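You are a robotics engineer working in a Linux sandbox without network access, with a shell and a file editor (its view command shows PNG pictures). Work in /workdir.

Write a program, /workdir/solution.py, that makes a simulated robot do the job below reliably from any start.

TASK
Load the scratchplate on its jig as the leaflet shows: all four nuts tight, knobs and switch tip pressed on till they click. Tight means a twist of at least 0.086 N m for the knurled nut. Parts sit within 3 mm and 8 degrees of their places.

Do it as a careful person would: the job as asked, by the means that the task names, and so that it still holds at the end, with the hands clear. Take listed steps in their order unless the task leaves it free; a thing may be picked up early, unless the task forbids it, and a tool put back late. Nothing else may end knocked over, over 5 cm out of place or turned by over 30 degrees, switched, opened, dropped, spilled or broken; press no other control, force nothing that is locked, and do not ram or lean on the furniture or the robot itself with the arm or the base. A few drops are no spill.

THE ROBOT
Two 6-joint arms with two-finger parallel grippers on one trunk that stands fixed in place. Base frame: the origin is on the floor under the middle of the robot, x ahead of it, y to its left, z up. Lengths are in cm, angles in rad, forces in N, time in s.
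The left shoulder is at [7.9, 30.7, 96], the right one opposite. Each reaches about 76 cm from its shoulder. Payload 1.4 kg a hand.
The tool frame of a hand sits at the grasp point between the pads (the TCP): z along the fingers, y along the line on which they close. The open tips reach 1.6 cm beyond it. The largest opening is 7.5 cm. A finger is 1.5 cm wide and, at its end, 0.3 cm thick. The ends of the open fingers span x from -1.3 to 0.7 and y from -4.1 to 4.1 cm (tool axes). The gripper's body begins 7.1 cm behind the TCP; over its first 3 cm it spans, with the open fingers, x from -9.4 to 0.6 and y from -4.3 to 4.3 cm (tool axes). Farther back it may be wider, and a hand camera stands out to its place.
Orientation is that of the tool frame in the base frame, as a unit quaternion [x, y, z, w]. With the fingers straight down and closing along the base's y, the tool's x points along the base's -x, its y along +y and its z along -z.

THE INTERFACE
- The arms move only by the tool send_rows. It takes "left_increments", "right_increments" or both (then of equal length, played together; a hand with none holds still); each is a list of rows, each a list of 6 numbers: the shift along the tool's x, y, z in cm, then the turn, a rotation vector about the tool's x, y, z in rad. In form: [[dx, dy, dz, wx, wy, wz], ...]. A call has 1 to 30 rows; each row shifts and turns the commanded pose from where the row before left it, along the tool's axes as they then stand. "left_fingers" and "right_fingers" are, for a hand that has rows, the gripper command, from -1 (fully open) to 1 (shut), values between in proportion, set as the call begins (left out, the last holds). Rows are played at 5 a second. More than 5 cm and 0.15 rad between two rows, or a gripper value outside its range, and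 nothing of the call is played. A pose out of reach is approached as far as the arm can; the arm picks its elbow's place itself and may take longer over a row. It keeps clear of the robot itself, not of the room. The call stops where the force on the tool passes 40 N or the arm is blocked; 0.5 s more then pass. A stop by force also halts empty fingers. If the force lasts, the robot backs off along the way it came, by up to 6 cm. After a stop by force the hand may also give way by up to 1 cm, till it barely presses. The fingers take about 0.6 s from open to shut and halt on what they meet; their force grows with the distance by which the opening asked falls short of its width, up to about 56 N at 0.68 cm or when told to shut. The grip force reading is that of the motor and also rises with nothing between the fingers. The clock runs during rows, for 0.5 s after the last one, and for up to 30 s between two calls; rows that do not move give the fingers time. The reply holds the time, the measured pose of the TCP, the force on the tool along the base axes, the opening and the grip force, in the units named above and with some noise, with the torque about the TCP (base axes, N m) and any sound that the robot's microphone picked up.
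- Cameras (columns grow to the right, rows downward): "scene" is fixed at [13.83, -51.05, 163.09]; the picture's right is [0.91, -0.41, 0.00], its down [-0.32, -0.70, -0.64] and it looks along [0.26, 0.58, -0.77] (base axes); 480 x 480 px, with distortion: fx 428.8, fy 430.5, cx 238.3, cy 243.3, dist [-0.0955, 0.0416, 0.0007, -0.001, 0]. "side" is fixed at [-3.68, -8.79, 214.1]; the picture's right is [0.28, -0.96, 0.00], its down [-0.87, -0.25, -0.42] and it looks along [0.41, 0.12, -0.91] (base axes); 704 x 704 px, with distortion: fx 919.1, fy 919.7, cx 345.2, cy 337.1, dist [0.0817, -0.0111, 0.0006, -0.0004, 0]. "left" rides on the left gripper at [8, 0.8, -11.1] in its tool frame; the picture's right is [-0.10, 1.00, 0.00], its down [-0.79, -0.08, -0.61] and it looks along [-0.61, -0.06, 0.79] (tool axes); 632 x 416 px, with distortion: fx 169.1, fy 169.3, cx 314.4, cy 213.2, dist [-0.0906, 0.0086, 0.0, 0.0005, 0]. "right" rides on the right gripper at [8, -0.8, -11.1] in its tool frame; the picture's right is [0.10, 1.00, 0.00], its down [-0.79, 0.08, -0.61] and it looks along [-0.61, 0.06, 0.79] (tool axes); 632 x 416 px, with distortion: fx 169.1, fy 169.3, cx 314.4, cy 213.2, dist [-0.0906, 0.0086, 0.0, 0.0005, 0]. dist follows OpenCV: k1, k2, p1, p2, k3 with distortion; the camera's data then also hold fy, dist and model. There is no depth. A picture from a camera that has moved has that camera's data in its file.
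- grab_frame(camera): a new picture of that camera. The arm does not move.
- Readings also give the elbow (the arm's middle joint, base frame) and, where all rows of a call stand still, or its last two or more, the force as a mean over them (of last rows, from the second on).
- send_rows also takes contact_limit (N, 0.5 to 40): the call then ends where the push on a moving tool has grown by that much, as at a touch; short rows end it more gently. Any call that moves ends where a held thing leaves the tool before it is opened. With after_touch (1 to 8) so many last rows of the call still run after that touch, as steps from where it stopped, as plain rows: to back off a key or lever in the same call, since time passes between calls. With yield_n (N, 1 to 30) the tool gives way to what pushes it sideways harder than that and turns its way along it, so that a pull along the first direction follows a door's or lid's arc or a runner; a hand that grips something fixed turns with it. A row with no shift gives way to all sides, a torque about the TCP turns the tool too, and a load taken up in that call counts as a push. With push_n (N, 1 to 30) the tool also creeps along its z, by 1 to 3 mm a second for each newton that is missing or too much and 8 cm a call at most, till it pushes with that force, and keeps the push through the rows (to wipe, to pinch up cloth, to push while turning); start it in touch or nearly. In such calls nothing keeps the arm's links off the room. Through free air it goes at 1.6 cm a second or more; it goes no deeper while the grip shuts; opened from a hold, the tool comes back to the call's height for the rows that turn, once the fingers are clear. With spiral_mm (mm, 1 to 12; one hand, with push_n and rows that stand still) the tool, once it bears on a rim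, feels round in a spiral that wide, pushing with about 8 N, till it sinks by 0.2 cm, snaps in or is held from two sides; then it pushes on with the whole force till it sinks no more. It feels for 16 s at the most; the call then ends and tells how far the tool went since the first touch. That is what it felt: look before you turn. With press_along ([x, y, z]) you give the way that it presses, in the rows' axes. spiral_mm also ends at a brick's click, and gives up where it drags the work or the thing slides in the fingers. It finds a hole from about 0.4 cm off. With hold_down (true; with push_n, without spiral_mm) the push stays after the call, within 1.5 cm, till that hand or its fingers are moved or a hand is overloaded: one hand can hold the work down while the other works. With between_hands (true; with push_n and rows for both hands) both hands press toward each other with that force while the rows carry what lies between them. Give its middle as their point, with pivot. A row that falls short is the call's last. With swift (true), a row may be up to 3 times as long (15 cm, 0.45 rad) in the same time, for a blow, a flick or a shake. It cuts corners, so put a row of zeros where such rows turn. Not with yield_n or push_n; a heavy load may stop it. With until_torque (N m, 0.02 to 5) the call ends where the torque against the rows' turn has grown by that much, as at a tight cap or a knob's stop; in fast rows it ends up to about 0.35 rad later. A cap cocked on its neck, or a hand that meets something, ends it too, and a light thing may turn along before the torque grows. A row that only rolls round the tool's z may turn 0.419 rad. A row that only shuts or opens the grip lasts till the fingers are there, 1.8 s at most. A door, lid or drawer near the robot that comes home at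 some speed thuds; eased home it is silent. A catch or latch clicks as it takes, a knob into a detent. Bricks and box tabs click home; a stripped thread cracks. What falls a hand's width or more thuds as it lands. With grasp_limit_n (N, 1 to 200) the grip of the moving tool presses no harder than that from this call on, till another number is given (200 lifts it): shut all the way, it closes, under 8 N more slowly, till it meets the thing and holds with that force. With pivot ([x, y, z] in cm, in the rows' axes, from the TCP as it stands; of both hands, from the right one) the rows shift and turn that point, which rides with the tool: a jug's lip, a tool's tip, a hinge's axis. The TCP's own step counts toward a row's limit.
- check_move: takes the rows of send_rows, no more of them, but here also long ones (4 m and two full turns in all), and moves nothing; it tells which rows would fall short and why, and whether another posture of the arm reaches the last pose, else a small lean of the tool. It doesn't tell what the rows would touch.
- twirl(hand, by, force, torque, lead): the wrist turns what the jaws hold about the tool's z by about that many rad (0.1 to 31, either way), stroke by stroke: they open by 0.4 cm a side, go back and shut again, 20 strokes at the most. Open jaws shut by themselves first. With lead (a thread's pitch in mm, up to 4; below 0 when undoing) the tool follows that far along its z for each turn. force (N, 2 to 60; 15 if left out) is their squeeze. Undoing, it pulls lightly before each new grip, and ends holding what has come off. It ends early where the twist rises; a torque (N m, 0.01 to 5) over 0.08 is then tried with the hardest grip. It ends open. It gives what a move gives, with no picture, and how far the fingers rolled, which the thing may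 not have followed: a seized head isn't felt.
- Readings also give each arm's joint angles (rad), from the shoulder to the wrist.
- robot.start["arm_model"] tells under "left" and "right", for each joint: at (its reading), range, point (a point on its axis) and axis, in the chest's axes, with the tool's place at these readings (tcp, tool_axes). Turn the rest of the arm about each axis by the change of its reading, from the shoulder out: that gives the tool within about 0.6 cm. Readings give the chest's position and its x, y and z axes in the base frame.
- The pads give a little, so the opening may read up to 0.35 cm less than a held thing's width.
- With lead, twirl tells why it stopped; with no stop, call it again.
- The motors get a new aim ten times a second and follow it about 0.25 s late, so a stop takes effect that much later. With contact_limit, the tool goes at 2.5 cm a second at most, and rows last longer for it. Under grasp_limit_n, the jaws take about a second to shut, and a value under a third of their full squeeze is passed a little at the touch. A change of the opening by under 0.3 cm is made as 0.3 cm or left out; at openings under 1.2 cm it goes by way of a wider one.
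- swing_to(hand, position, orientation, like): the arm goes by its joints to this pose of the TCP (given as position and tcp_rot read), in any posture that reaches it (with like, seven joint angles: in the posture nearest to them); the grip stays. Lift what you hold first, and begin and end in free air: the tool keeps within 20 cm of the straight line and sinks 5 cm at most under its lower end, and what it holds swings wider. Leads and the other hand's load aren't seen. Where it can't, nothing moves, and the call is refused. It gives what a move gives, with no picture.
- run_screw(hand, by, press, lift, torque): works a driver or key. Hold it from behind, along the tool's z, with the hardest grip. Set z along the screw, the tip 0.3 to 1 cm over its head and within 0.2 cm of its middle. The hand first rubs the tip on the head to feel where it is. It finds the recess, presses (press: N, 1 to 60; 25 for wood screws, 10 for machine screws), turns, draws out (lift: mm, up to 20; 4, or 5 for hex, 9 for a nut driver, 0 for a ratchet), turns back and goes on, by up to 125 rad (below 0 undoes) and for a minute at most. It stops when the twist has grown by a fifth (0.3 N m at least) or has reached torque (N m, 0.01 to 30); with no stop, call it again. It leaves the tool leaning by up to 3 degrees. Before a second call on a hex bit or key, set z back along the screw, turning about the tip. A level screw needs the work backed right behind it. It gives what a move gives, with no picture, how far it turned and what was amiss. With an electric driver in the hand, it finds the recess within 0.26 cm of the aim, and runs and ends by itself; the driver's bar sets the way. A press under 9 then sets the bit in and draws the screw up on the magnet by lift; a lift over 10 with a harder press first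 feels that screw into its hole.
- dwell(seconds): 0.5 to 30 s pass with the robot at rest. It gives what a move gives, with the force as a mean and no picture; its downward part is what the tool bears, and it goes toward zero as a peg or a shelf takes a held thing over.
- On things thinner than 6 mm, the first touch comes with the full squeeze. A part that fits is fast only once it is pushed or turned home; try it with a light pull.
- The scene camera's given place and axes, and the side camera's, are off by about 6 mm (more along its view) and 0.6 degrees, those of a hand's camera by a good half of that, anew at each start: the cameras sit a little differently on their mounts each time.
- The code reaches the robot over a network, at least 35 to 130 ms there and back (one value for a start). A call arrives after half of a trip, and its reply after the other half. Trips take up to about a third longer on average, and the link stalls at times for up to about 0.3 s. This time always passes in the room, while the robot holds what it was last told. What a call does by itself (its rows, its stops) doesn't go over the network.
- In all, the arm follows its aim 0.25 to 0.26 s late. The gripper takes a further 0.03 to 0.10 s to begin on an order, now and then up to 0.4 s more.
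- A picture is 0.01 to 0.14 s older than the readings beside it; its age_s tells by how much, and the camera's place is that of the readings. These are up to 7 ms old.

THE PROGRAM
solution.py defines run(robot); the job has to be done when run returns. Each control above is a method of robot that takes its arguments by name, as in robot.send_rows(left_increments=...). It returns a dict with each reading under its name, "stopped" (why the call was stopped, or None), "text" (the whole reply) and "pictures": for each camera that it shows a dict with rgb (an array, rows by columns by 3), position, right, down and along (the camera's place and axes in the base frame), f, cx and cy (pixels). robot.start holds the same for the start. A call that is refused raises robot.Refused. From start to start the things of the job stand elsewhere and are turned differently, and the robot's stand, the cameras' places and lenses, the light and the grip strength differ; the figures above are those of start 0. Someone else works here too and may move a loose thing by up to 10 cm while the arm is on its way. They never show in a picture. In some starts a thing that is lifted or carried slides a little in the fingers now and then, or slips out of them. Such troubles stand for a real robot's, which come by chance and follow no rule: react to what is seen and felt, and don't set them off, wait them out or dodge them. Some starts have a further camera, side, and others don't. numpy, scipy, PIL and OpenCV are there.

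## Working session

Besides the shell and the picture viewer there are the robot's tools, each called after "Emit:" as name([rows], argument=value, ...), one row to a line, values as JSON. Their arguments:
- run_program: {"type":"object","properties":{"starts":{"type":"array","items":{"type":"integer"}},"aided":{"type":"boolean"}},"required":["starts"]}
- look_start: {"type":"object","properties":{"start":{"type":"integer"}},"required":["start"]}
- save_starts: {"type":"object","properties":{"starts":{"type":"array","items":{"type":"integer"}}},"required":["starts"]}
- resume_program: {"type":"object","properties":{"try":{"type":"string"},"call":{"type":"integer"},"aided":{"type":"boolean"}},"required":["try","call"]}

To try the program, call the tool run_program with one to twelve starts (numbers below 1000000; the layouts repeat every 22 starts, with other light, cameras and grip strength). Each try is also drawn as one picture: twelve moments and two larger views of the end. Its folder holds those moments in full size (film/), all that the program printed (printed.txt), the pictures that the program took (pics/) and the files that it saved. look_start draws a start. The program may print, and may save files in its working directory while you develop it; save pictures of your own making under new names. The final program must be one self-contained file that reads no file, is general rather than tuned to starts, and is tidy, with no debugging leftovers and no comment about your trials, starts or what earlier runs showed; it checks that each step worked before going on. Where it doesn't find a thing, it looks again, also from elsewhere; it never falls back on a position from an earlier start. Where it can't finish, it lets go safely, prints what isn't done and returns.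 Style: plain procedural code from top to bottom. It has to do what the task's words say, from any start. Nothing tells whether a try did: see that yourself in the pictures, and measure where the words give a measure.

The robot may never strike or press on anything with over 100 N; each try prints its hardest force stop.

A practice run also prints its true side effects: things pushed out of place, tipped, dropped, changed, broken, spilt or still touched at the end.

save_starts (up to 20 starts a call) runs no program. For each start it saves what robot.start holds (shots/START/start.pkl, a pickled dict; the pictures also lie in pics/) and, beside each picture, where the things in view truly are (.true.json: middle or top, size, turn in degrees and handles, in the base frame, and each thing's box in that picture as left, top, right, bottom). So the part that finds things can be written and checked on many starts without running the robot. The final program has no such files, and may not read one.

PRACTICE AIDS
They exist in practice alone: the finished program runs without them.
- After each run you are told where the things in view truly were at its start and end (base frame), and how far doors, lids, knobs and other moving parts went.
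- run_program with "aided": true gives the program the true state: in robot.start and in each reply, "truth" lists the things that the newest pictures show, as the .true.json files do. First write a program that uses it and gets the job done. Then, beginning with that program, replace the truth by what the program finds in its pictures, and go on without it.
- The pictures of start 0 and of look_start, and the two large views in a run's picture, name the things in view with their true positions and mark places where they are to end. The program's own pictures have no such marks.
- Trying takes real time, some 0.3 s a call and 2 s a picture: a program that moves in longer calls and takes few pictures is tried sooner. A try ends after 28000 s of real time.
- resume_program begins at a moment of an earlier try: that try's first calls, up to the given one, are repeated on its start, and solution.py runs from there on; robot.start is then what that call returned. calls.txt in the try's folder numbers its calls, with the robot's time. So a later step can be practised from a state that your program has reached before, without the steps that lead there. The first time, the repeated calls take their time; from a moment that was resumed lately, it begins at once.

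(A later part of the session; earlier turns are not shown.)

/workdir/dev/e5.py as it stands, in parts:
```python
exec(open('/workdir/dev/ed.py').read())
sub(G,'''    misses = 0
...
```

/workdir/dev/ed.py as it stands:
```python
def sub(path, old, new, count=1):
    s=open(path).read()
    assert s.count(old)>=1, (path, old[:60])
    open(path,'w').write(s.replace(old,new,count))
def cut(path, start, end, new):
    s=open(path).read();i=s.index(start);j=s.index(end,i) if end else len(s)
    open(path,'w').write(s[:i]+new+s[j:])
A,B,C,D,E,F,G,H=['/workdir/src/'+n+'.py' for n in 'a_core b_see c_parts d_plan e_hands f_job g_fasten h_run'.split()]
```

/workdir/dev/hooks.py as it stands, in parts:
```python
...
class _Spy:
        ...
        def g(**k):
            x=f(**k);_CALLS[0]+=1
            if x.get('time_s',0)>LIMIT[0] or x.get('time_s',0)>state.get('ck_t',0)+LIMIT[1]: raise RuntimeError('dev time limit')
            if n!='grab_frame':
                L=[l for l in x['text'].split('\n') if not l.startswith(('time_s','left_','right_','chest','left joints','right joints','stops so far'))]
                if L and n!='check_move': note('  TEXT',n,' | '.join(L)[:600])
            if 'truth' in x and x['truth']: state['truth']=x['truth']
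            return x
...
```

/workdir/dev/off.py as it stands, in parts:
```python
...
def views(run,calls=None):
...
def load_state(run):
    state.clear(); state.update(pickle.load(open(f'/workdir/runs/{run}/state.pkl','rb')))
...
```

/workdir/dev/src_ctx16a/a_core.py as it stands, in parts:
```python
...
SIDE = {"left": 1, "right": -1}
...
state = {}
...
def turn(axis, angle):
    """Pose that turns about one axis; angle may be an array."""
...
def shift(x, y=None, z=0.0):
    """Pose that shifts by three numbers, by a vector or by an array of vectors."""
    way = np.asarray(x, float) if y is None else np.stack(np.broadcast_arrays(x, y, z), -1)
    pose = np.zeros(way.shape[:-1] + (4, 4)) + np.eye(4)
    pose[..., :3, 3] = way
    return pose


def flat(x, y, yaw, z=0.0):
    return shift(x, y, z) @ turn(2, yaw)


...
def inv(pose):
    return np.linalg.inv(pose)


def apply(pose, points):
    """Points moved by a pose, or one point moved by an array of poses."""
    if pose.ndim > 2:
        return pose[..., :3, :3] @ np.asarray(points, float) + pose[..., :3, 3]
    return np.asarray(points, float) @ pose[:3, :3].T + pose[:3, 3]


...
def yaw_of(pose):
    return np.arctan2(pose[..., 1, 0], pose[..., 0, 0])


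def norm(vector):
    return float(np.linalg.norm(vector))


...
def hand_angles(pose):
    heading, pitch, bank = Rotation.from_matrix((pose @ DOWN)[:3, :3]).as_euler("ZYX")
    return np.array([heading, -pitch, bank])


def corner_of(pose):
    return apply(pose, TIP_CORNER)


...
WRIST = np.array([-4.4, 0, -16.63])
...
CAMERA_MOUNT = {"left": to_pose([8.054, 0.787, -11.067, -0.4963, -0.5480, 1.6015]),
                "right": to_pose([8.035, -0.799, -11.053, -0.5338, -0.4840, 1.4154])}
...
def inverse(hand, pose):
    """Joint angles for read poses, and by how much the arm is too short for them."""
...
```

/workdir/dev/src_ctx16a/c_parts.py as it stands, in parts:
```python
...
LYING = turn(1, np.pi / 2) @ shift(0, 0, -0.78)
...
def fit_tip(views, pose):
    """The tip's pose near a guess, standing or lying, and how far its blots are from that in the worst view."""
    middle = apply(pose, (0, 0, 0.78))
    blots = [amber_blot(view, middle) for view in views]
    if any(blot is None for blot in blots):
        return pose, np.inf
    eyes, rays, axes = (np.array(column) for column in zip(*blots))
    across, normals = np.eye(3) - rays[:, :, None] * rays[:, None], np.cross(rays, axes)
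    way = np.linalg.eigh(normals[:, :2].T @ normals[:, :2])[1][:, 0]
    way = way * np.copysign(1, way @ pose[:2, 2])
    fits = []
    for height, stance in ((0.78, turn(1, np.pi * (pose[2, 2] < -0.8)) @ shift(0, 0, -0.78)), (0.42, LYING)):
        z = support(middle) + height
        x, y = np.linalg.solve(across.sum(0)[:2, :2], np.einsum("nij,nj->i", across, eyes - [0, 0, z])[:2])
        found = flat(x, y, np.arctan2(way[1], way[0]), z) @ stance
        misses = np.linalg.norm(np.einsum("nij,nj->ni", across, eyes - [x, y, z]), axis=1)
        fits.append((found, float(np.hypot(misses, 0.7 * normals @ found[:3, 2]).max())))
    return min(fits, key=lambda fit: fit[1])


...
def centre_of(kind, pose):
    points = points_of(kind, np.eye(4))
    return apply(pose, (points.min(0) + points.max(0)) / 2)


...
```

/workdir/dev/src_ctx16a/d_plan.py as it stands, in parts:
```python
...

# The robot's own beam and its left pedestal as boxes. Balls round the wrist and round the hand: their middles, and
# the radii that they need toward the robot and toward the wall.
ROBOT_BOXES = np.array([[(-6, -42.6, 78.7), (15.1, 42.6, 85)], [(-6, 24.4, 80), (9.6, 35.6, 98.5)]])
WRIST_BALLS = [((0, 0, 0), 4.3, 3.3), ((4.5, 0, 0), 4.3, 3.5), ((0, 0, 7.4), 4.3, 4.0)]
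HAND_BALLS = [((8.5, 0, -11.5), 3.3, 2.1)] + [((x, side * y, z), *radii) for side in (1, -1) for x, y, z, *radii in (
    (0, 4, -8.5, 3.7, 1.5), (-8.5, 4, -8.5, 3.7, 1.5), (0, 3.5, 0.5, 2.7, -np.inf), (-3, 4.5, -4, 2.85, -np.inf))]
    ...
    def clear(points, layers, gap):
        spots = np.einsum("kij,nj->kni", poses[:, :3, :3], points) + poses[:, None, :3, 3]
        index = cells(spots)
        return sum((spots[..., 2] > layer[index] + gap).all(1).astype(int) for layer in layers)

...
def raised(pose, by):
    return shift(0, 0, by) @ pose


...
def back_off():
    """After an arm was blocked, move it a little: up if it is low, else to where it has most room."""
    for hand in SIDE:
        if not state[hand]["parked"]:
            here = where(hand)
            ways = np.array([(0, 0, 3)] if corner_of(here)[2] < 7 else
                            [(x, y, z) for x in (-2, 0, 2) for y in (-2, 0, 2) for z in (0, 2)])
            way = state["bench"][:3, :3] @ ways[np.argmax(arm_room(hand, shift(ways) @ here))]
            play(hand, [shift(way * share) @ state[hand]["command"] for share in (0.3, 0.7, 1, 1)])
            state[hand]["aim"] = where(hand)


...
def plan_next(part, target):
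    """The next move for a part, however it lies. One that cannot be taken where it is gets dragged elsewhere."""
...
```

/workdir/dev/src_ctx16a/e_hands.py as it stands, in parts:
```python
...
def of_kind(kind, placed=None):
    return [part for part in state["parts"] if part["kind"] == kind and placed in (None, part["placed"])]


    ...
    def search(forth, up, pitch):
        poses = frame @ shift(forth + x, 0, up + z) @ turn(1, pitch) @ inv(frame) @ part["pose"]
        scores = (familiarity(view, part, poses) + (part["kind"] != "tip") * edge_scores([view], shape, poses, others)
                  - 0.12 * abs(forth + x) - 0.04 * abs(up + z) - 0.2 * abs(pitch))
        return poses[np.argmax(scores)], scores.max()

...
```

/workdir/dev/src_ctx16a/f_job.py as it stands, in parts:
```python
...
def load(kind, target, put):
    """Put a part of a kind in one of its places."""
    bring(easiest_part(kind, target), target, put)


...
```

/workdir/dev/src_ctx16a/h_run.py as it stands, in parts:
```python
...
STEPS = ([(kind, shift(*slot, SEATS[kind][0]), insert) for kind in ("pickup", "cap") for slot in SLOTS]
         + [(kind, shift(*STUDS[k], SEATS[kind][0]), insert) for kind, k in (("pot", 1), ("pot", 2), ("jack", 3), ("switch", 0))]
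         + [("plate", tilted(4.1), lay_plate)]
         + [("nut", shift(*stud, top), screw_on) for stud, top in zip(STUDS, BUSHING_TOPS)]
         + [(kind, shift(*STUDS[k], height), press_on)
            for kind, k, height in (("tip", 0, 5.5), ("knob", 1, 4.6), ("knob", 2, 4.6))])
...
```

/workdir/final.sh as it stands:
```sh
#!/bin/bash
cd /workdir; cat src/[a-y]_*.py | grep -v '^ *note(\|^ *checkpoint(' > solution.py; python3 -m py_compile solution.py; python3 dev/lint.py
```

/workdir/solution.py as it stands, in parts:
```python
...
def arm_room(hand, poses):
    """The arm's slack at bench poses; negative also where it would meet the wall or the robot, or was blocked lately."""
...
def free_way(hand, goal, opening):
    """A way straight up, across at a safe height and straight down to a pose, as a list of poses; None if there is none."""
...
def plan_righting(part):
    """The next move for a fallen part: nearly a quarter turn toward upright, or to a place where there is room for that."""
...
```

```bash
cd /workdir; cat > dev/w83.py <<'EOF'
exec(open('dev/off.py').read())
import re
from scipy.optimize import minimize
D=pickle.load(open('runs/047_start256/probe.pkl','rb'))
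B=[];F=[]
for poses,t in D:
    m=re.search(r'row (\d+): the arm would meet the other arm',t)
    if m:
        k=int(m.group(1))-1
        B.append(poses[k]);F+=list(poses[:k])
    elif 'every row' in t: F+=list(poses)
B=np.array(B);F=np.array(F);print(len(B),len(F))
def balls(reads):
    joints=inverse('right',reads)[0]
    link = shift(apply(reads, WRIST)) @ turn(2, joints[:, 0]) @ turn(1, joints[:, 1:4].sum(1) - np.pi)
    return np.stack([apply(fr,p) for fr,bs in ((link,WRIST_BALLS),(reads,HAND_BALLS)) for p,_,_ in bs],1),np.array([r for _,r,_ in WRIST_BALLS+HAND_BALLS])
bB,R=balls(B);bF,_=balls(F)
def gap(b,box): return (np.linalg.norm(b-np.clip(b,box[0],box[1]),axis=2)-R).min(1)
np.set_printoptions(precision=1)
for box in ([(0,24,93),(38,36,125)],[(0,23,93),(38,36,125)],[(0,24,91),(38,36,125)],[(0,22,92),(38,36,125)],[(17,22,92),(38,36,125)]):
    box=np.array(box,float);g=gap(bB,box);f=gap(bF,box)
    print(box.ravel(),np.sort(g),'free rejected',(f<0.53).sum(), (f<g.max()).sum())
best=[]
for x0 in (0,14,18,22):
  for x1 in (32,34,36,38,40):
    for y0 in (20,21,22,23,24,25,26):
      for z0 in (88,90,92,93,94,96):
        box=np.array([(x0,y0,z0),(x1,36,125)],float);g=gap(bB,box);f=gap(bF,box)
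        if g.max()<0.5: best.append(((f<0.53).sum(),x0,x1,y0,z0,round(g.max(),2)))
print(sorted(best)[:12])
EOF
python3 dev/w83.py
```

```text
34 1057
[  0.  24.  93.  38.  36. 125.] [-4.1 -3.7 -3.7 -3.7 -3.7 -3.7 -3.5 -3.5 -3.3 -3.  -2.8 -2.5 -2.2 -1.6 -1.4 -1.3 -1.2 -1.2 -1.1 -0.9 -0.8 -0.7 -0.3 -0.2 -0.2 -0.1 -0.1 -0.   0.3  0.9  1.1  1.2  1.8  1.9] free rejected 89 149
[  0.  23.  93.  38.  36. 125.] [-4.3 -4.3 -3.7 -3.7 -3.7 -3.7 -3.7 -3.7 -3.7 -3.7 -3.3 -3.2 -2.6 -2.3 -2.2 -2.2 -2.2 -2.1 -1.9 -1.8 -1.6 -1.5 -1.3 -1.2 -1.2 -1.1 -1.  -0.7 -0.5  0.   0.1  0.2  0.8  0.9] free rejected 128 144
[  0.  24.  91.  38.  36. 125.] [-4.1 -3.7 -3.7 -3.7 -3.7 -3.7 -3.7 -3.5 -3.5 -3.3 -3.  -3.  -2.8 -2.8 -1.8 -1.6 -1.5 -1.3 -1.2 -1.1 -1.1 -0.9 -0.8 -0.3 -0.3 -0.2 -0.1 -0.   0.3  0.5  1.1  1.2  1.8  1.9] free rejected 105 164
[  0.  22.  92.  38.  36. 125.] [-4.3 -4.3 -4.3 -4.1 -3.7 -3.7 -3.7 -3.7 -3.7 -3.7 -3.7 -3.6 -3.3 -3.3 -3.2 -3.2 -3.2 -3.1 -2.9 -2.8 -2.8 -2.5 -2.3 -2.2 -2.2 -2.1 -2.  -1.7 -1.7 -1.3 -0.9 -0.8 -0.2 -0.1] free rejected 183 148
[ 17.  22.  92.  38.  36. 125.] [-4.3 -4.3 -4.3 -4.1 -3.7 -3.7 -3.7 -3.7 -3.7 -3.7 -3.7 -3.6 -3.3 -3.3 -3.2 -3.2 -3.2 -3.1 -2.9 -2.8 -2.8 -2.5 -2.3 -2.2 -2.2 -2.1 -2.  -1.7 -1.7 -1.3 -0.9 -0.8 -0.2 -0.1] free rejected 183 148
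[(np.int64(131), 22, 34, 22, 96, np.float64(-0.09)), (np.int64(132), 0, 34, 22, 96, np.float64(-0.09)), (np.int64(132), 14, 34, 22, 96, np.float64(-0.09)), (np.int64(132), 18, 34, 22, 96, np.float64(-0.09)), (np.int64(141), 22, 36, 22, 96, np.float64(-0.09)), (np.int64(142), 0, 36, 22, 96, np.float64(-0.09)), (np.int64(142), 14, 36, 22, 96, np.float64(-0.09)), (np.int64(142), 18, 36, 22, 96, np.float64(-0.09)), (np.int64(144), 22, 34, 22, 94, np.float64(-0.09)), (np.int64(145), 0, 34, 22, 94, np.float64(-0.09)), (np.int64(145), 14, 34, 22, 94, np.float64(-0.09)), (np.int64(145), 18, 34, 22, 94, np.float64(-0.09))]
```

```bash
cd /workdir; cat > dev/w84.py <<'EOF'
exec(open('dev/off.py').read())
for d in sorted(glob.glob('runs/04[34]_start*')):
    load_state(d[5:])
    B=state['bench']
    s0=pickle.load(open('shots/%d/start.pkl'%(int(d[-3:])%22),'rb'))
    print(d[-3:],int(d[-3:])%22,B[:2,3].round(1),round(yaw_of(B),3),'wall base',apply(B,(-25,state['wall'],0))[1].round(1),'left start',s0['left_position'])
j=json.load(open('runs/045_start256/pics/703_right.json'))
C=np.eye(4);C[:3,:3]=np.array([j['right'],j['down'],j['along']]).T;C[:3,3]=j['position']
T=C@inv(CAMERA_MOUNT['right']);print(T[:3,3],hand_angles(T))
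def balls(reads):
    joints=inverse('right',reads)[0]
    link = shift(apply(reads, WRIST)) @ turn(2, joints[:, 0]) @ turn(1, joints[:, 1:4].sum(1) - np.pi)
    return np.stack([apply(fr,p) for fr,bs in ((link,WRIST_BALLS),(reads,HAND_BALLS)) for p,_,_ in bs],1),np.array([r for _,r,_ in WRIST_BALLS+HAND_BALLS])
q=shift(33.83, 10.22, 79.63);q[:3,:3]=Rotation.from_quat([-0.581, 0.746, -0.215, 0.245]).as_matrix()
print(hand_angles(q))
b,R=balls(np.array([T,raised(T,6),q]));box=np.array([(0,22,95),(34,36,125)])
print((np.linalg.norm(b-np.clip(b,box[0],box[1]),axis=2)-R).min(1))
EOF
python3 dev/w84.py; grep -n "PARKING\|ROBOT_BOXES\|parked" src/*.py; cat dev/mock.py | head -80
```

```text
222 2 [65.8 23. ] -0.006 wall base 44.1 left start [33.52, 25.92, 96.8]
223 3 [55.  22.4] 0.001 wall base 43.2 left start [33.68, 29.43, 96.83]
224 4 [64.9 23.5] 0.007 wall base 44.2 left start [30.01, 14.84, 101.09]
225 5 [59.2 23.8] 0.007 wall base 44.5 left start [32.61, 22.23, 100.99]
226 6 [65.4 23.2] -0.011 wall base 44.4 left start [31.64, 23.93, 96.79]
227 7 [57.3 28.4] 0.003 wall base 49.1 left start [28.89, 27.08, 96.8]
228 8 [49.5 27. ] 0.105 wall base 45.1 left start [28.98, 27.01, 96.8]
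229 9 [64.3 27.1] -0.002 wall base 47.9 left start [27.43, 28.5, 102.61]
230 10 [54.7 28. ] -0.004 wall base 48.9 left start [30.11, 32.45, 99.32]
231 11 [64.2 23. ] 0.003 wall base 43.8 left start [27.97, 18.07, 102.33]
232 12 [64.4 27.8] -0.002 wall base 48.7 left start [32.8, 22.01, 99.11]
239 19 [60.  22.6] 0.002 wall base 43.4 left start [32.39, 22.65, 100.97]
233 13 [64.6 22.8] 0.001 wall base 43.5 left start [34.16, 20.04, 96.8]
234 14 [55.1 22.8] -0.008 wall base 43.9 left start [30.87, 24.61, 100.42]
235 15 [58.8 22.8] 0.003 wall base 43.6 left start [36.03, 22.82, 96.85]
236 16 [55.  26.7] -0.001 wall base 47.6 left start [30.48, 25.04, 96.81]
237 17 [54.7 32.5] -0.002 wall base 53.5 left start [30.43, 33.37, 100.71]
238 18 [33.2 57.9] 0.786 wall base 54.9 left start [30.86, 37.56, 96.81]
240 20 [63.9 28.3] -0.004 wall base 49.3 left start [31.96, 23.28, 100.85]
241 21 [60.  23.5] -0.006 wall base 44.5 left start [29.54, 26.09, 102.7]
242 0 [60.5 32.6] -0.006 wall base 53.6 left start [31.71, 41.66, 96.81]
243 1 [64.  22.9] 0.006 wall base 43.6 left start [32.96, 21.72, 96.8]
244 2 [64.5 23.1] -0.001 wall base 43.9 left start [33.52, 25.92, 96.8]
261 19 [59.3 22.6] -0.004 wall base 43.6 left start [32.39, 22.65, 100.97]
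[32.201  8.658 75.947] [-3.116 -0.441  0.076]
[ 1.363  0.116 -0.655]
[ 5.549  3.881 -1.357]
src/a_core.py:367:                           parked=False, practised=False, barred=[])
src/d_plan.py:14:ROBOT_BOXES = np.array([[(-6, -42.6, 78.7), (15.1, 42.6, 85)], [(-6, 24.4, 80), (9.6, 35.6, 98.5)]])
src/d_plan.py:118:            gaps = [np.linalg.norm(mirrored - np.clip(mirrored, *block), axis=1) - to_robot for block in ROBOT_BOXES]
src/d_plan.py:143:PARKING = {"left": (28, 30, 95), "right": (28, -38, 95)}
src/d_plan.py:211:    arm["parked"], resets = False, opening is not None and abs(opening - before) > 0.8
src/d_plan.py:228:        if not state[hand]["parked"]:
src/d_plan.py:239:    if not state[hand]["parked"]:
src/d_plan.py:240:        goal = true_pose(hand, hand_pose(PARKING[hand], 0, 0))
src/d_plan.py:245:        state[hand]["parked"] = True
# logic test without physics or pictures: python3 dev/mock.py dev/eN.py run [run...]
exec(open('/workdir/dev/off.py').read())
import time,traceback,copy
K={**pickle.load(open('dev/known0.pkl','rb')),**pickle.load(open('dev/known1.pkl','rb'))}
VERB=os.environ.get('V')
def note(*w):
    if VERB or str(w[0]).isupper(): print('   ',*[round(x,2) if isinstance(x,float) else x for x in w])
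class Mock:
    class Refused(Exception): pass
    def __init__(s,start):
        s.start=start;s.r=dict(start);s.P={};s.n=0
        for h in SIDE:
            P=shift(start[h+'_position']);P[:3,:3]=Rotation.from_quat(start[h+'_tcp_rot']).as_matrix();s.P[h]=P
    def send_rows(s,**k):
        s.n+=1;s.r=dict(s.r,stopped=None,text='')
        for h in SIDE:
            for row in k.get(h+'_increments',[]):
                f=3 if k.get('swift') else 1;assert norm(row[:3])<=5*f and (norm(row[3:])<=0.15*f or norm(row[3:5])<1e-6),row
                s.P[h]=s.P[h]@to_pose(row);s.r['time_s']+=0.2
            if h+'_fingers' in k:
                w=(1-k[h+'_fingers'])*3.75;s.r[h+'_gripper_width']=w if w>0.01 else state.get('mock_width',0)
            s.r[h+'_position']=s.P[h][:3,3].copy();s.r[h+'_tcp_rot']=Rotation.from_matrix(s.P[h][:3,:3]).as_quat()
        s.r['time_s']+=0.7;return s.r
    def dwell(s,seconds): return s.r
def look(hand,steady=True):
    t=where(hand);carry(hand,t);state['pics']=state.get('pics',0)+1;state[hand]['sights']=[0]*9
    return dict(tool=t,agree=0,fixed=True,hand=hand,pose=t@CAMERA_MOUNT[hand])
def pin_down(views,kind,pose,*a,**k): return pose,0.8,0.8
def fit_pose(views,shape,pose,*a,**k): return pose,0.9
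def search_pose(views,shape,poses,*a,**k): return poses[len(poses)//2],0.9
def find_jig(): move('left',hand_pose((40,26,19),0,0.35));set_bench(BENCH)
def add_missing(*a,**k): state['parts']=copy.deepcopy(K[RUN]);return True
_mr=map_room
def map_room(v): _mr([v for v in views(RUN) if v['hand']=='left'])
_pick=pick
def pick(part,plan): state['mock_width']=plan['width']-0.1;return _pick(part,plan)
exec(open(sys.argv[1]).read())
if os.path.exists('dev/mock_extra.py'): exec(open('dev/mock_extra.py').read())
for n in sys.argv[2:]:
    RUN='008_start'+n;BENCH=views(RUN)[0]['bench'];st=pickle.load(open('shots/%d/start.pkl'%(int(n)%22),'rb'));r=Mock(st);t=time.time()
    print('==',n,BENCH[:2,3].round())
    try: main(r)
    except Exception: print(traceback.format_exc()[-600:])
    print('   calls',r.n,'pics',state.get('pics'),'robot %.0fs cpu %.0fs'%(r.r['time_s'],time.time()-t))
```

```bash
cd /workdir; grep -h -A2 "plan tip left True" runs/04[34]_start*/out.txt | grep "  tip " | cut -c1-120; grep -h -B1 "plan tip left True" runs/044_start*/out.txt | grep " tip \[" | cut -c1-120
```

```text
[695 1563s]   tip 0.046 [-0.001  0.023  0.     0.     0.    -0.047]
[643 1432s]   tip 0.093 [ 0.091 -0.037  0.     0.     0.    -0.062]
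[760 1689s]   tip 0.136 [ 0.001  0.065  0.     0.     0.    -0.024]
[581 1328s]   tip 0.081 [ 0.01   0.017  0.     0.     0.    -0.192]
[770 1672s]   tip 0.225 [-0.073  0.006  0.     0.     0.    -0.052]
[873 1910s]   tip 0.172 [-0.066  0.015  0.     0.     0.    -0.029]
[568 1296s]   tip 0.034 [-0.011 -0.007  0.     0.     0.    -0.057]
[562 1270s]   tip 0.066 [-0.031  0.015  0.     0.     0.    -0.072]
[738 1701s]   tip 0.155 [ 0.005  0.07   0.     0.     0.    -0.007]
[652 1505s]   tip 0.065 [-0.037  0.018  0.     0.     0.    -0.043]
[753 1652s]   tip 0.361 [-0.05   0.137  0.     0.     0.     0.001]
[762 1675s]   tip 0.342 [-0.04   0.132  0.     0.     0.    -0.012]
[749 1677s]   tip 0.21 [-0.112  0.057  0.     0.     0.    -0.024]
[694 1602s]   tip 0.072 [-0.068  0.021  0.     0.     0.    -0.018]
[679 1543s]   tip 0.08 [ 0.017 -0.     0.     0.     0.    -0.046]
[776 1727s]   tip 0.077 [-0.029  0.03   0.     0.     0.    -0.08 ]
[843 1862s]   tip 0.068 [ 0.001 -0.003  0.     0.     0.    -0.08 ]
[635 1399s]   tip 0.046 [ 0.022  0.013  0.     0.     0.    -0.056]
[550 1298s]   tip 0.059 [-0.01  -0.001  0.     0.     0.    -0.067]
[535 1285s]   tip 0.033 [ 0.016 -0.006  0.    -0.    -0.    -2.489]
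[538 1292s]   tip 0.1 [ 0.013 -0.119  0.     0.     0.     2.18 ]
[687 1535s]   tip 0.156 [-0.024  0.052  0.     0.     0.    -0.016]
[654 1546s]   tip 0.066 [-0.057  0.027  0.     0.     0.    -0.047]
[568 1326s]   tip 0.099 [-0.043  0.023  0.     0.     0.    -0.061]
[918 2049s]   tip 0.105 [-0.072  0.029  0.     0.     0.    -0.04 ]
[806 1799s]   tip 0.065 [-0.043  0.052  0.     0.     0.    -0.059]
[691 1593s] tip [0, 2] 0.028 [-17.71   -4.206   0.78 ] [0. 0. 1.] [(-0.00544400978833437, np.float64(1.0)), (-0.07193265
[677 1536s] tip [0, 2] 0.06 [-17.665  -4.233   0.78 ] [0. 0. 1.] [(-0.1348763406276703, np.float64(1.0)), (-0.0241155810
[773 1719s] tip [0, 2] 0.054 [-17.856  -4.353   0.78 ] [0. 0. 1.] [(0.012298818677663803, np.float64(1.0)), (-0.00737111
[841 1854s] tip [0, 2] 0.06 [-17.921  -4.982   0.78 ] [0. 0. 1.] [(0.005533746909350157, np.float64(1.0)), (-0.016666848
[633 1392s] tip [0, 2] 0.03 [-17.921  -4.126   0.78 ] [0. 0. 1.] [(-0.006392267066985369, np.float64(1.0)), (-0.03004112
[547 1288s] tip [0, 2] 0.058 [-17.995  -4.32    0.78 ] [0. 0. 1.] [(-0.016110200434923172, np.float64(1.0)), (-0.0252978
[532 1277s] tip [0, 2] 0.027 [-14.137  -9.67    0.78 ] [0. 0. 1.] [(-0.06866927444934845, np.float64(1.0)), (-0.05791695
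[685 1528s] tip [0, 2] 0.104 [-18.111  -4.278   0.78 ] [0. 0. 1.] [(-0.019899602979421616, np.float64(1.0)), (-0.0074481
[652 1539s] tip [0, 2] 0.015 [-17.86   -4.328   0.78 ] [0. 0. 1.] [(-0.02667691558599472, np.float64(1.0)), (-0.06169819
[565 1317s] tip [0, 2] 0.057 [-17.824  -4.306   0.78 ] [0. 0. 1.] [(-0.002629279624670744, np.float64(1.0)), (-0.0287266
[915 2040s] tip [0, 2] 0.055 [-17.884  -4.178   0.78 ] [0. 0. 1.] [(-0.015379894524812698, np.float64(1.0)), (-0.0632702
[804 1791s] tip [0, 2] 0.026 [-18.086  -4.378   0.78 ] [0. 0. 1.] [(-0.03156425431370735, np.float64(1.0)), (-0.04740484
```

```bash
cd /workdir; cat > dev/w85.py <<'EOF'
exec(open('dev/off.py').read())
import time,re
for d in sorted(glob.glob('runs/04[34]_start*')):
    cks=sorted(int(re.findall(r'ck(\d+)',f)[0]) for f in glob.glob(d+'/ck*.pkl'))
    if len(cks)<15: continue
    state.clear();state.update(pickle.load(open(d+'/ck%d.pkl'%cks[14],'rb')))
    V=[v for v in views(d[5:]) if cks[14]<v['call']]
    L=[l for l in open(d+'/out.txt') if 'plan tip' in l]
    if not L: continue
    c=int(L[0][1:].split()[0]);v=[v for v in V if v['call']>c][0]
    tip=of_kind('tip')[0];t=[p for p in v['parts'] if p['kind']=='tip']
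    if not t: continue
    tip['pose']=t[0]['pose'];del V
    for h in SIDE: state[h]['barred']=[]
    p=plan_next(tip,STEPS[15][1])
    print(d[-3:],int(d[-3:])%22,centre_of('tip',tip['pose'])[:2].round(1),p.get('hand'),round(p['merit'],2),'path' in p,p['target'][:2,3].round(1) if 'target' in p else '',L[0].strip()[-22:],flush=True)
EOF
time python3 dev/w85.py > /tmp/before.txt; python3 - <<'EOF'
exec(open('/workdir/dev/ed.py').read())
sub(D,'''# The robot's own beam and its left pedestal as boxes. Balls round the wrist and round the hand: their middles, and
# the radii that they need toward the robot and toward the wall.
ROBOT_BOXES = np.array([[(-6, -42.6, 78.7), (15.1, 42.6, 85)], [(-6, 24.4, 80), (9.6, 35.6, 98.5)]])
''','''# The robot as the left arm meets it, in boxes: its beam, its pedestal and the other arm in its parking place. Balls round
# the wrist and round the hand: their middles, and the radii that they need toward the robot and toward the wall.
ROBOT_BOXES = np.array([[(-6, -42.6, 78.7), (15.1, 42.6, 85)], [(-6, 24.4, 80), (9.6, 35.6, 98.5)],
                        [(0, -42, 95), (34, -25, 125)]])
''')
sub(D,'"left": (28, 30, 95)','"left": (28, 33, 95)')
sub(D,'''    """After an arm was blocked, move it a little: up if it is low, else to where it has most room."""
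    for hand in SIDE:
''','''    """After an arm was blocked, move it a little: up if it is low and free to rise, else to where it has most room."""
    hemmed_in = "would meet" in state["reply"]["text"]
    for hand in SIDE:
''')
sub(D,'''if corner_of(here)[2] < 7 else
                            [(x, y, z)''','''if corner_of(here)[2] < 7 and not hemmed_in else
                            [(x, y, z)''')
sub(C,'''    for height, stance in ((0.78, turn(1, np.pi * (pose[2, 2] < -0.8)) @ shift(0, 0, -0.78)), (0.42, LYING)):
''','''    for height, yaw, stance in ((0.78, yaw_of(pose), turn(0, np.pi * (pose[2, 2] < -0.8)) @ shift(0, 0, -0.78)),
                                (0.42, np.arctan2(way[1], way[0]), LYING)):
''')
sub(C,"found = flat(x, y, np.arctan2(way[1], way[0]), z) @ stance","found = flat(x, y, yaw, z) @ stance")
EOF
python3 dev/w85.py > /tmp/after.txt; paste -d'\n' /tmp/before.txt /tmp/after.txt | uniq
```

```text
222 2 [-13.8  -2.2] left -0.23 False [-18.   -4.4]  tip left False -0.225
223 3 [-11.  -23.3] right -0.42 False [-18.5 -12.7] tip right False -0.419
223 3 [-11.  -23.3] right -0.5 False [-17.7 -13.5] tip right False -0.419
224 4 [-15.8 -32.4] left -0.23 False [-18.   -4.4]  tip left False -0.225
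225 5 [-16.2 -34.6] left -0.49 False [-18.3  -5.5]  tip left False -0.498
226 6 [ -4.9 -16.5] left -0.23 False [-18.   -4.4]  tip left False -0.225
227 7 [-14.1 -12.3] left -0.23 False [-18.   -4.4]  tip left False -0.225
228 8 [-13.  -31.3] left -0.23 False [-18.   -4.4]  tip left False -0.225
229 9 [-12.4 -29. ] left -2.17 False [-17.   -4.2]  tip left False -2.175
230 10 [-13.3 -30.2] left -1.73 False [-18.   -5.8]  tip left False -1.748
231 11 [-10.7 -30.2] right -1.5 False [-18.5  -5.3] tip right False -1.502
232 12 [-14.2 -10.2] left -1.92 False [-17.6  -5. ]  tip left False -1.865
239 19 [  5.8 -16.6] left -2.68 False [-18.   -4.2]  tip left None -17.824
233 13 [-10.3 -18.8] right -1.78 False [-17.6  -4.3] tip right False -1.775
234 14 [-23.1 -13.3] left -1.73 False [-18.   -5.8]  tip left False -1.725
235 15 [-10.5 -11.7] left -3.28 False [-18.7  -5.4]  tip left False -3.275
236 16 [-24.9 -38.5] right -2.68 False [-18.5  -5.3] tip right False -2.675
236 16 [-24.9 -38.5] right -2.68 False [-14.5  -9.3] tip right False -2.675
237 17 [-15.3 -21.7] left -0.23 False [-18.   -4.4]  tip left False -0.225
238 18 [ -7.9 -23.7] left -0.23 False [-14.   -9.6]  tip left False -0.225
240 20 [-24.9 -16.7] left -0.23 False [-18.   -4.4]  tip left False -0.225
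241 21 [-14.4 -22.6] left -0.23 False [-18.   -4.4]  tip left False -0.225
242 0 [  4.3 -16.6] left -0.25 False [-18.   -4.4] n tip left False -0.25
243 1 [-10.7 -37.5] left -3.43 False [-17.2  -5. ]  tip left False -3.435
261 19 [  5.6 -16.3] left -2.27 False [-18.   -4.2]  tip left False -2.278
real	0m45.728s
user	0m32.462s
sys	0m3.165s
```

```bash
cd /workdir; cat > dev/w86.py <<'EOF'
exec(open('dev/off.py').read())
import re
d='runs/044_start234'
cks=sorted(int(re.findall(r'ck(\d+)',f)[0]) for f in glob.glob(d+'/ck*.pkl'))
state.clear();state.update(pickle.load(open(d+'/ck%d.pkl'%cks[14],'rb')))
tip=of_kind('tip')[0]
state['reply']={'right_gripper_width':0.8,'left_gripper_width':7.5,'text':''}
for flip in (0,1):
    if flip: tip['pose']=tip['pose']@shift(0,0,1.56)@turn(0,np.pi)
    for h in SIDE: state[h]['barred']=[]
    _m=merit
    def merit(hand,poses,o,maps): return _m(hand,poses,o,maps) if hand=='right' else np.full(len(poses),-np.inf)
    p=plan_righting(tip); merit=_m
    print(flip,p.get('hand'),p['merit'],plan_righting(tip).get('hand'),plan_righting(tip)['merit'])
    if np.isfinite(p['merit']):
        tool=tip['pose']@p['approach'];goal=raised(p['target'],0.6)@inv(p['grip'])
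        state['right'].update(aim=tool,held=tip);tip['grip']=inv(p['grip'])
        w=free_way('right',goal,0.8);state['right']['held']=None
        print(hand_angles(tool),hand_angles(goal),goal[:3,3],w and len(w), w and arm_room('right',np.array(w)).min())
EOF
python3 dev/w86.py; timeout 400 python3 dev/mock.py dev/empty.py 23 26 2>&1 | tail -12; ./final.sh; diff solution.py dev/final_045.py
```

```text
0 right -2.575 left -0.8992803605587059
[1.462 0.3   0.   ] [2.094 0.3   1.571] [-20.04  -10.113   0.82 ] 4 -1.5647702371488628
1 right -1.927946150689318 right -1.927946150689318
[ 3.033 -0.45   0.   ] [ 1.047 -1.392  0.   ] [-17.827  -4.701   2.223] 4 -1.8459823856876079
== 23 [65. 23.]
   pickup 66   pickup 92   pickup 117   cap 144   cap 172   cap 200   pot 231   pot 306   jack 332   switch 361   plate 445   nut 519   nut 596   nut 672   nut 747   tip 861   knob 891   knob 921The scratchplate is loaded.
   calls 337 pics 144 robot 925s cpu 51s
== 26 [65. 23.]
   pickup 66   pickup 92   pickup 120   cap 152   cap 187   cap 220   pot 247   pot 276   jack 307   switch 338   plate 433   nut 508   nut 583   nut 657   nut 727   tip 838   knob 872SEEK    knob 913The scratchplate is loaded.
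   calls 329 pics 137 robot 917s cpu 36s
unused top []
lines 2812 long []
1129,1130c1129
<     for height, yaw, stance in ((0.78, yaw_of(pose), turn(0, np.pi * (pose[2, 2] < -0.8)) @ shift(0, 0, -0.78)),
<                                 (0.42, np.arctan2(way[1], way[0]), LYING)):
---
>     for height, stance in ((0.78, turn(1, np.pi * (pose[2, 2] < -0.8)) @ shift(0, 0, -0.78)), (0.42, LYING)):
1133c1132
<         found = flat(x, y, yaw, z) @ stance
---
>         found = flat(x, y, np.arctan2(way[1], way[0]), z) @ stance
1378,1381c1377,1379
< # The robot as the left arm meets it, in boxes: its beam, its pedestal and the other arm in its parking place. Balls round
< # the wrist and round the hand: their middles, and the radii that they need toward the robot and toward the wall.
< ROBOT_BOXES = np.array([[(-6, -42.6, 78.7), (15.1, 42.6, 85)], [(-6, 24.4, 80), (9.6, 35.6, 98.5)],
<                         [(0, -42, 95), (34, -25, 125)]])
---
> # The robot's own beam and its left pedestal as boxes. Balls round the wrist and round the hand: their middles, and
> # the radii that they need toward the robot and toward the wall.
> ROBOT_BOXES = np.array([[(-6, -42.6, 78.7), (15.1, 42.6, 85)], [(-6, 24.4, 80), (9.6, 35.6, 98.5)]])
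1510c1508
< PARKING = {"left": (28, 33, 95), "right": (28, -38, 95)}
---
> PARKING = {"left": (28, 30, 95), "right": (28, -38, 95)}
1593,1594c1591
<     """After an arm was blocked, move it a little: up if it is low and free to rise, else to where it has most room."""
<     hemmed_in = "would meet" in state["reply"]["text"]
---
>     """After an arm was blocked, move it a little: up if it is low, else to where it has most room."""
1598c1595
<             ways = np.array([(0, 0, 3)] if corner_of(here)[2] < 7 and not hemmed_in else
---
>             ways = np.array([(0, 0, 3)] if corner_of(here)[2] < 7 else
```

```bash
cd /workdir; sed -i "s/raised(p\['target'\],0.6)@inv(p\['grip'\])/raised(p['target'],0.6)@p['grip']/" dev/w86.py; python3 dev/w86.py; python3 - <<'EOF'
exec(open('/workdir/dev/off.py').read())
import re
s=open('/workdir/dev/w86.py').read().replace("exec(open('dev/off.py').read())","")
ROBOT_BOXES=ROBOT_BOXES[:2]
exec(s)
EOF
```

```text
0 right -2.575 left -0.8992803605587059
[1.462 0.3   0.   ] [0.524 0.3   0.   ] [-21.181 -10.105   2.372] 4 0.45692237939743285
1 right -1.927946150689318 right -1.927946150689318
[ 3.033 -0.45   0.   ] [ 1.047  0.85  -0.   ] [-18.756  -6.309   2.259] 22 0.15337107901071345
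0 right -2.9402928138199416 left -0.8992803605587059
[ 1.462  0.8   -0.   ] [-0.   0.8 -0. ] [-18.7    -5.      2.219] 4 0.3914961259976738
1 right -1.927946150689318 right -1.927946150689318
[ 3.033 -0.45   0.   ] [-0.    0.85  0.  ] [-19.511  -5.      2.259] 29 0.15337107901071345
```

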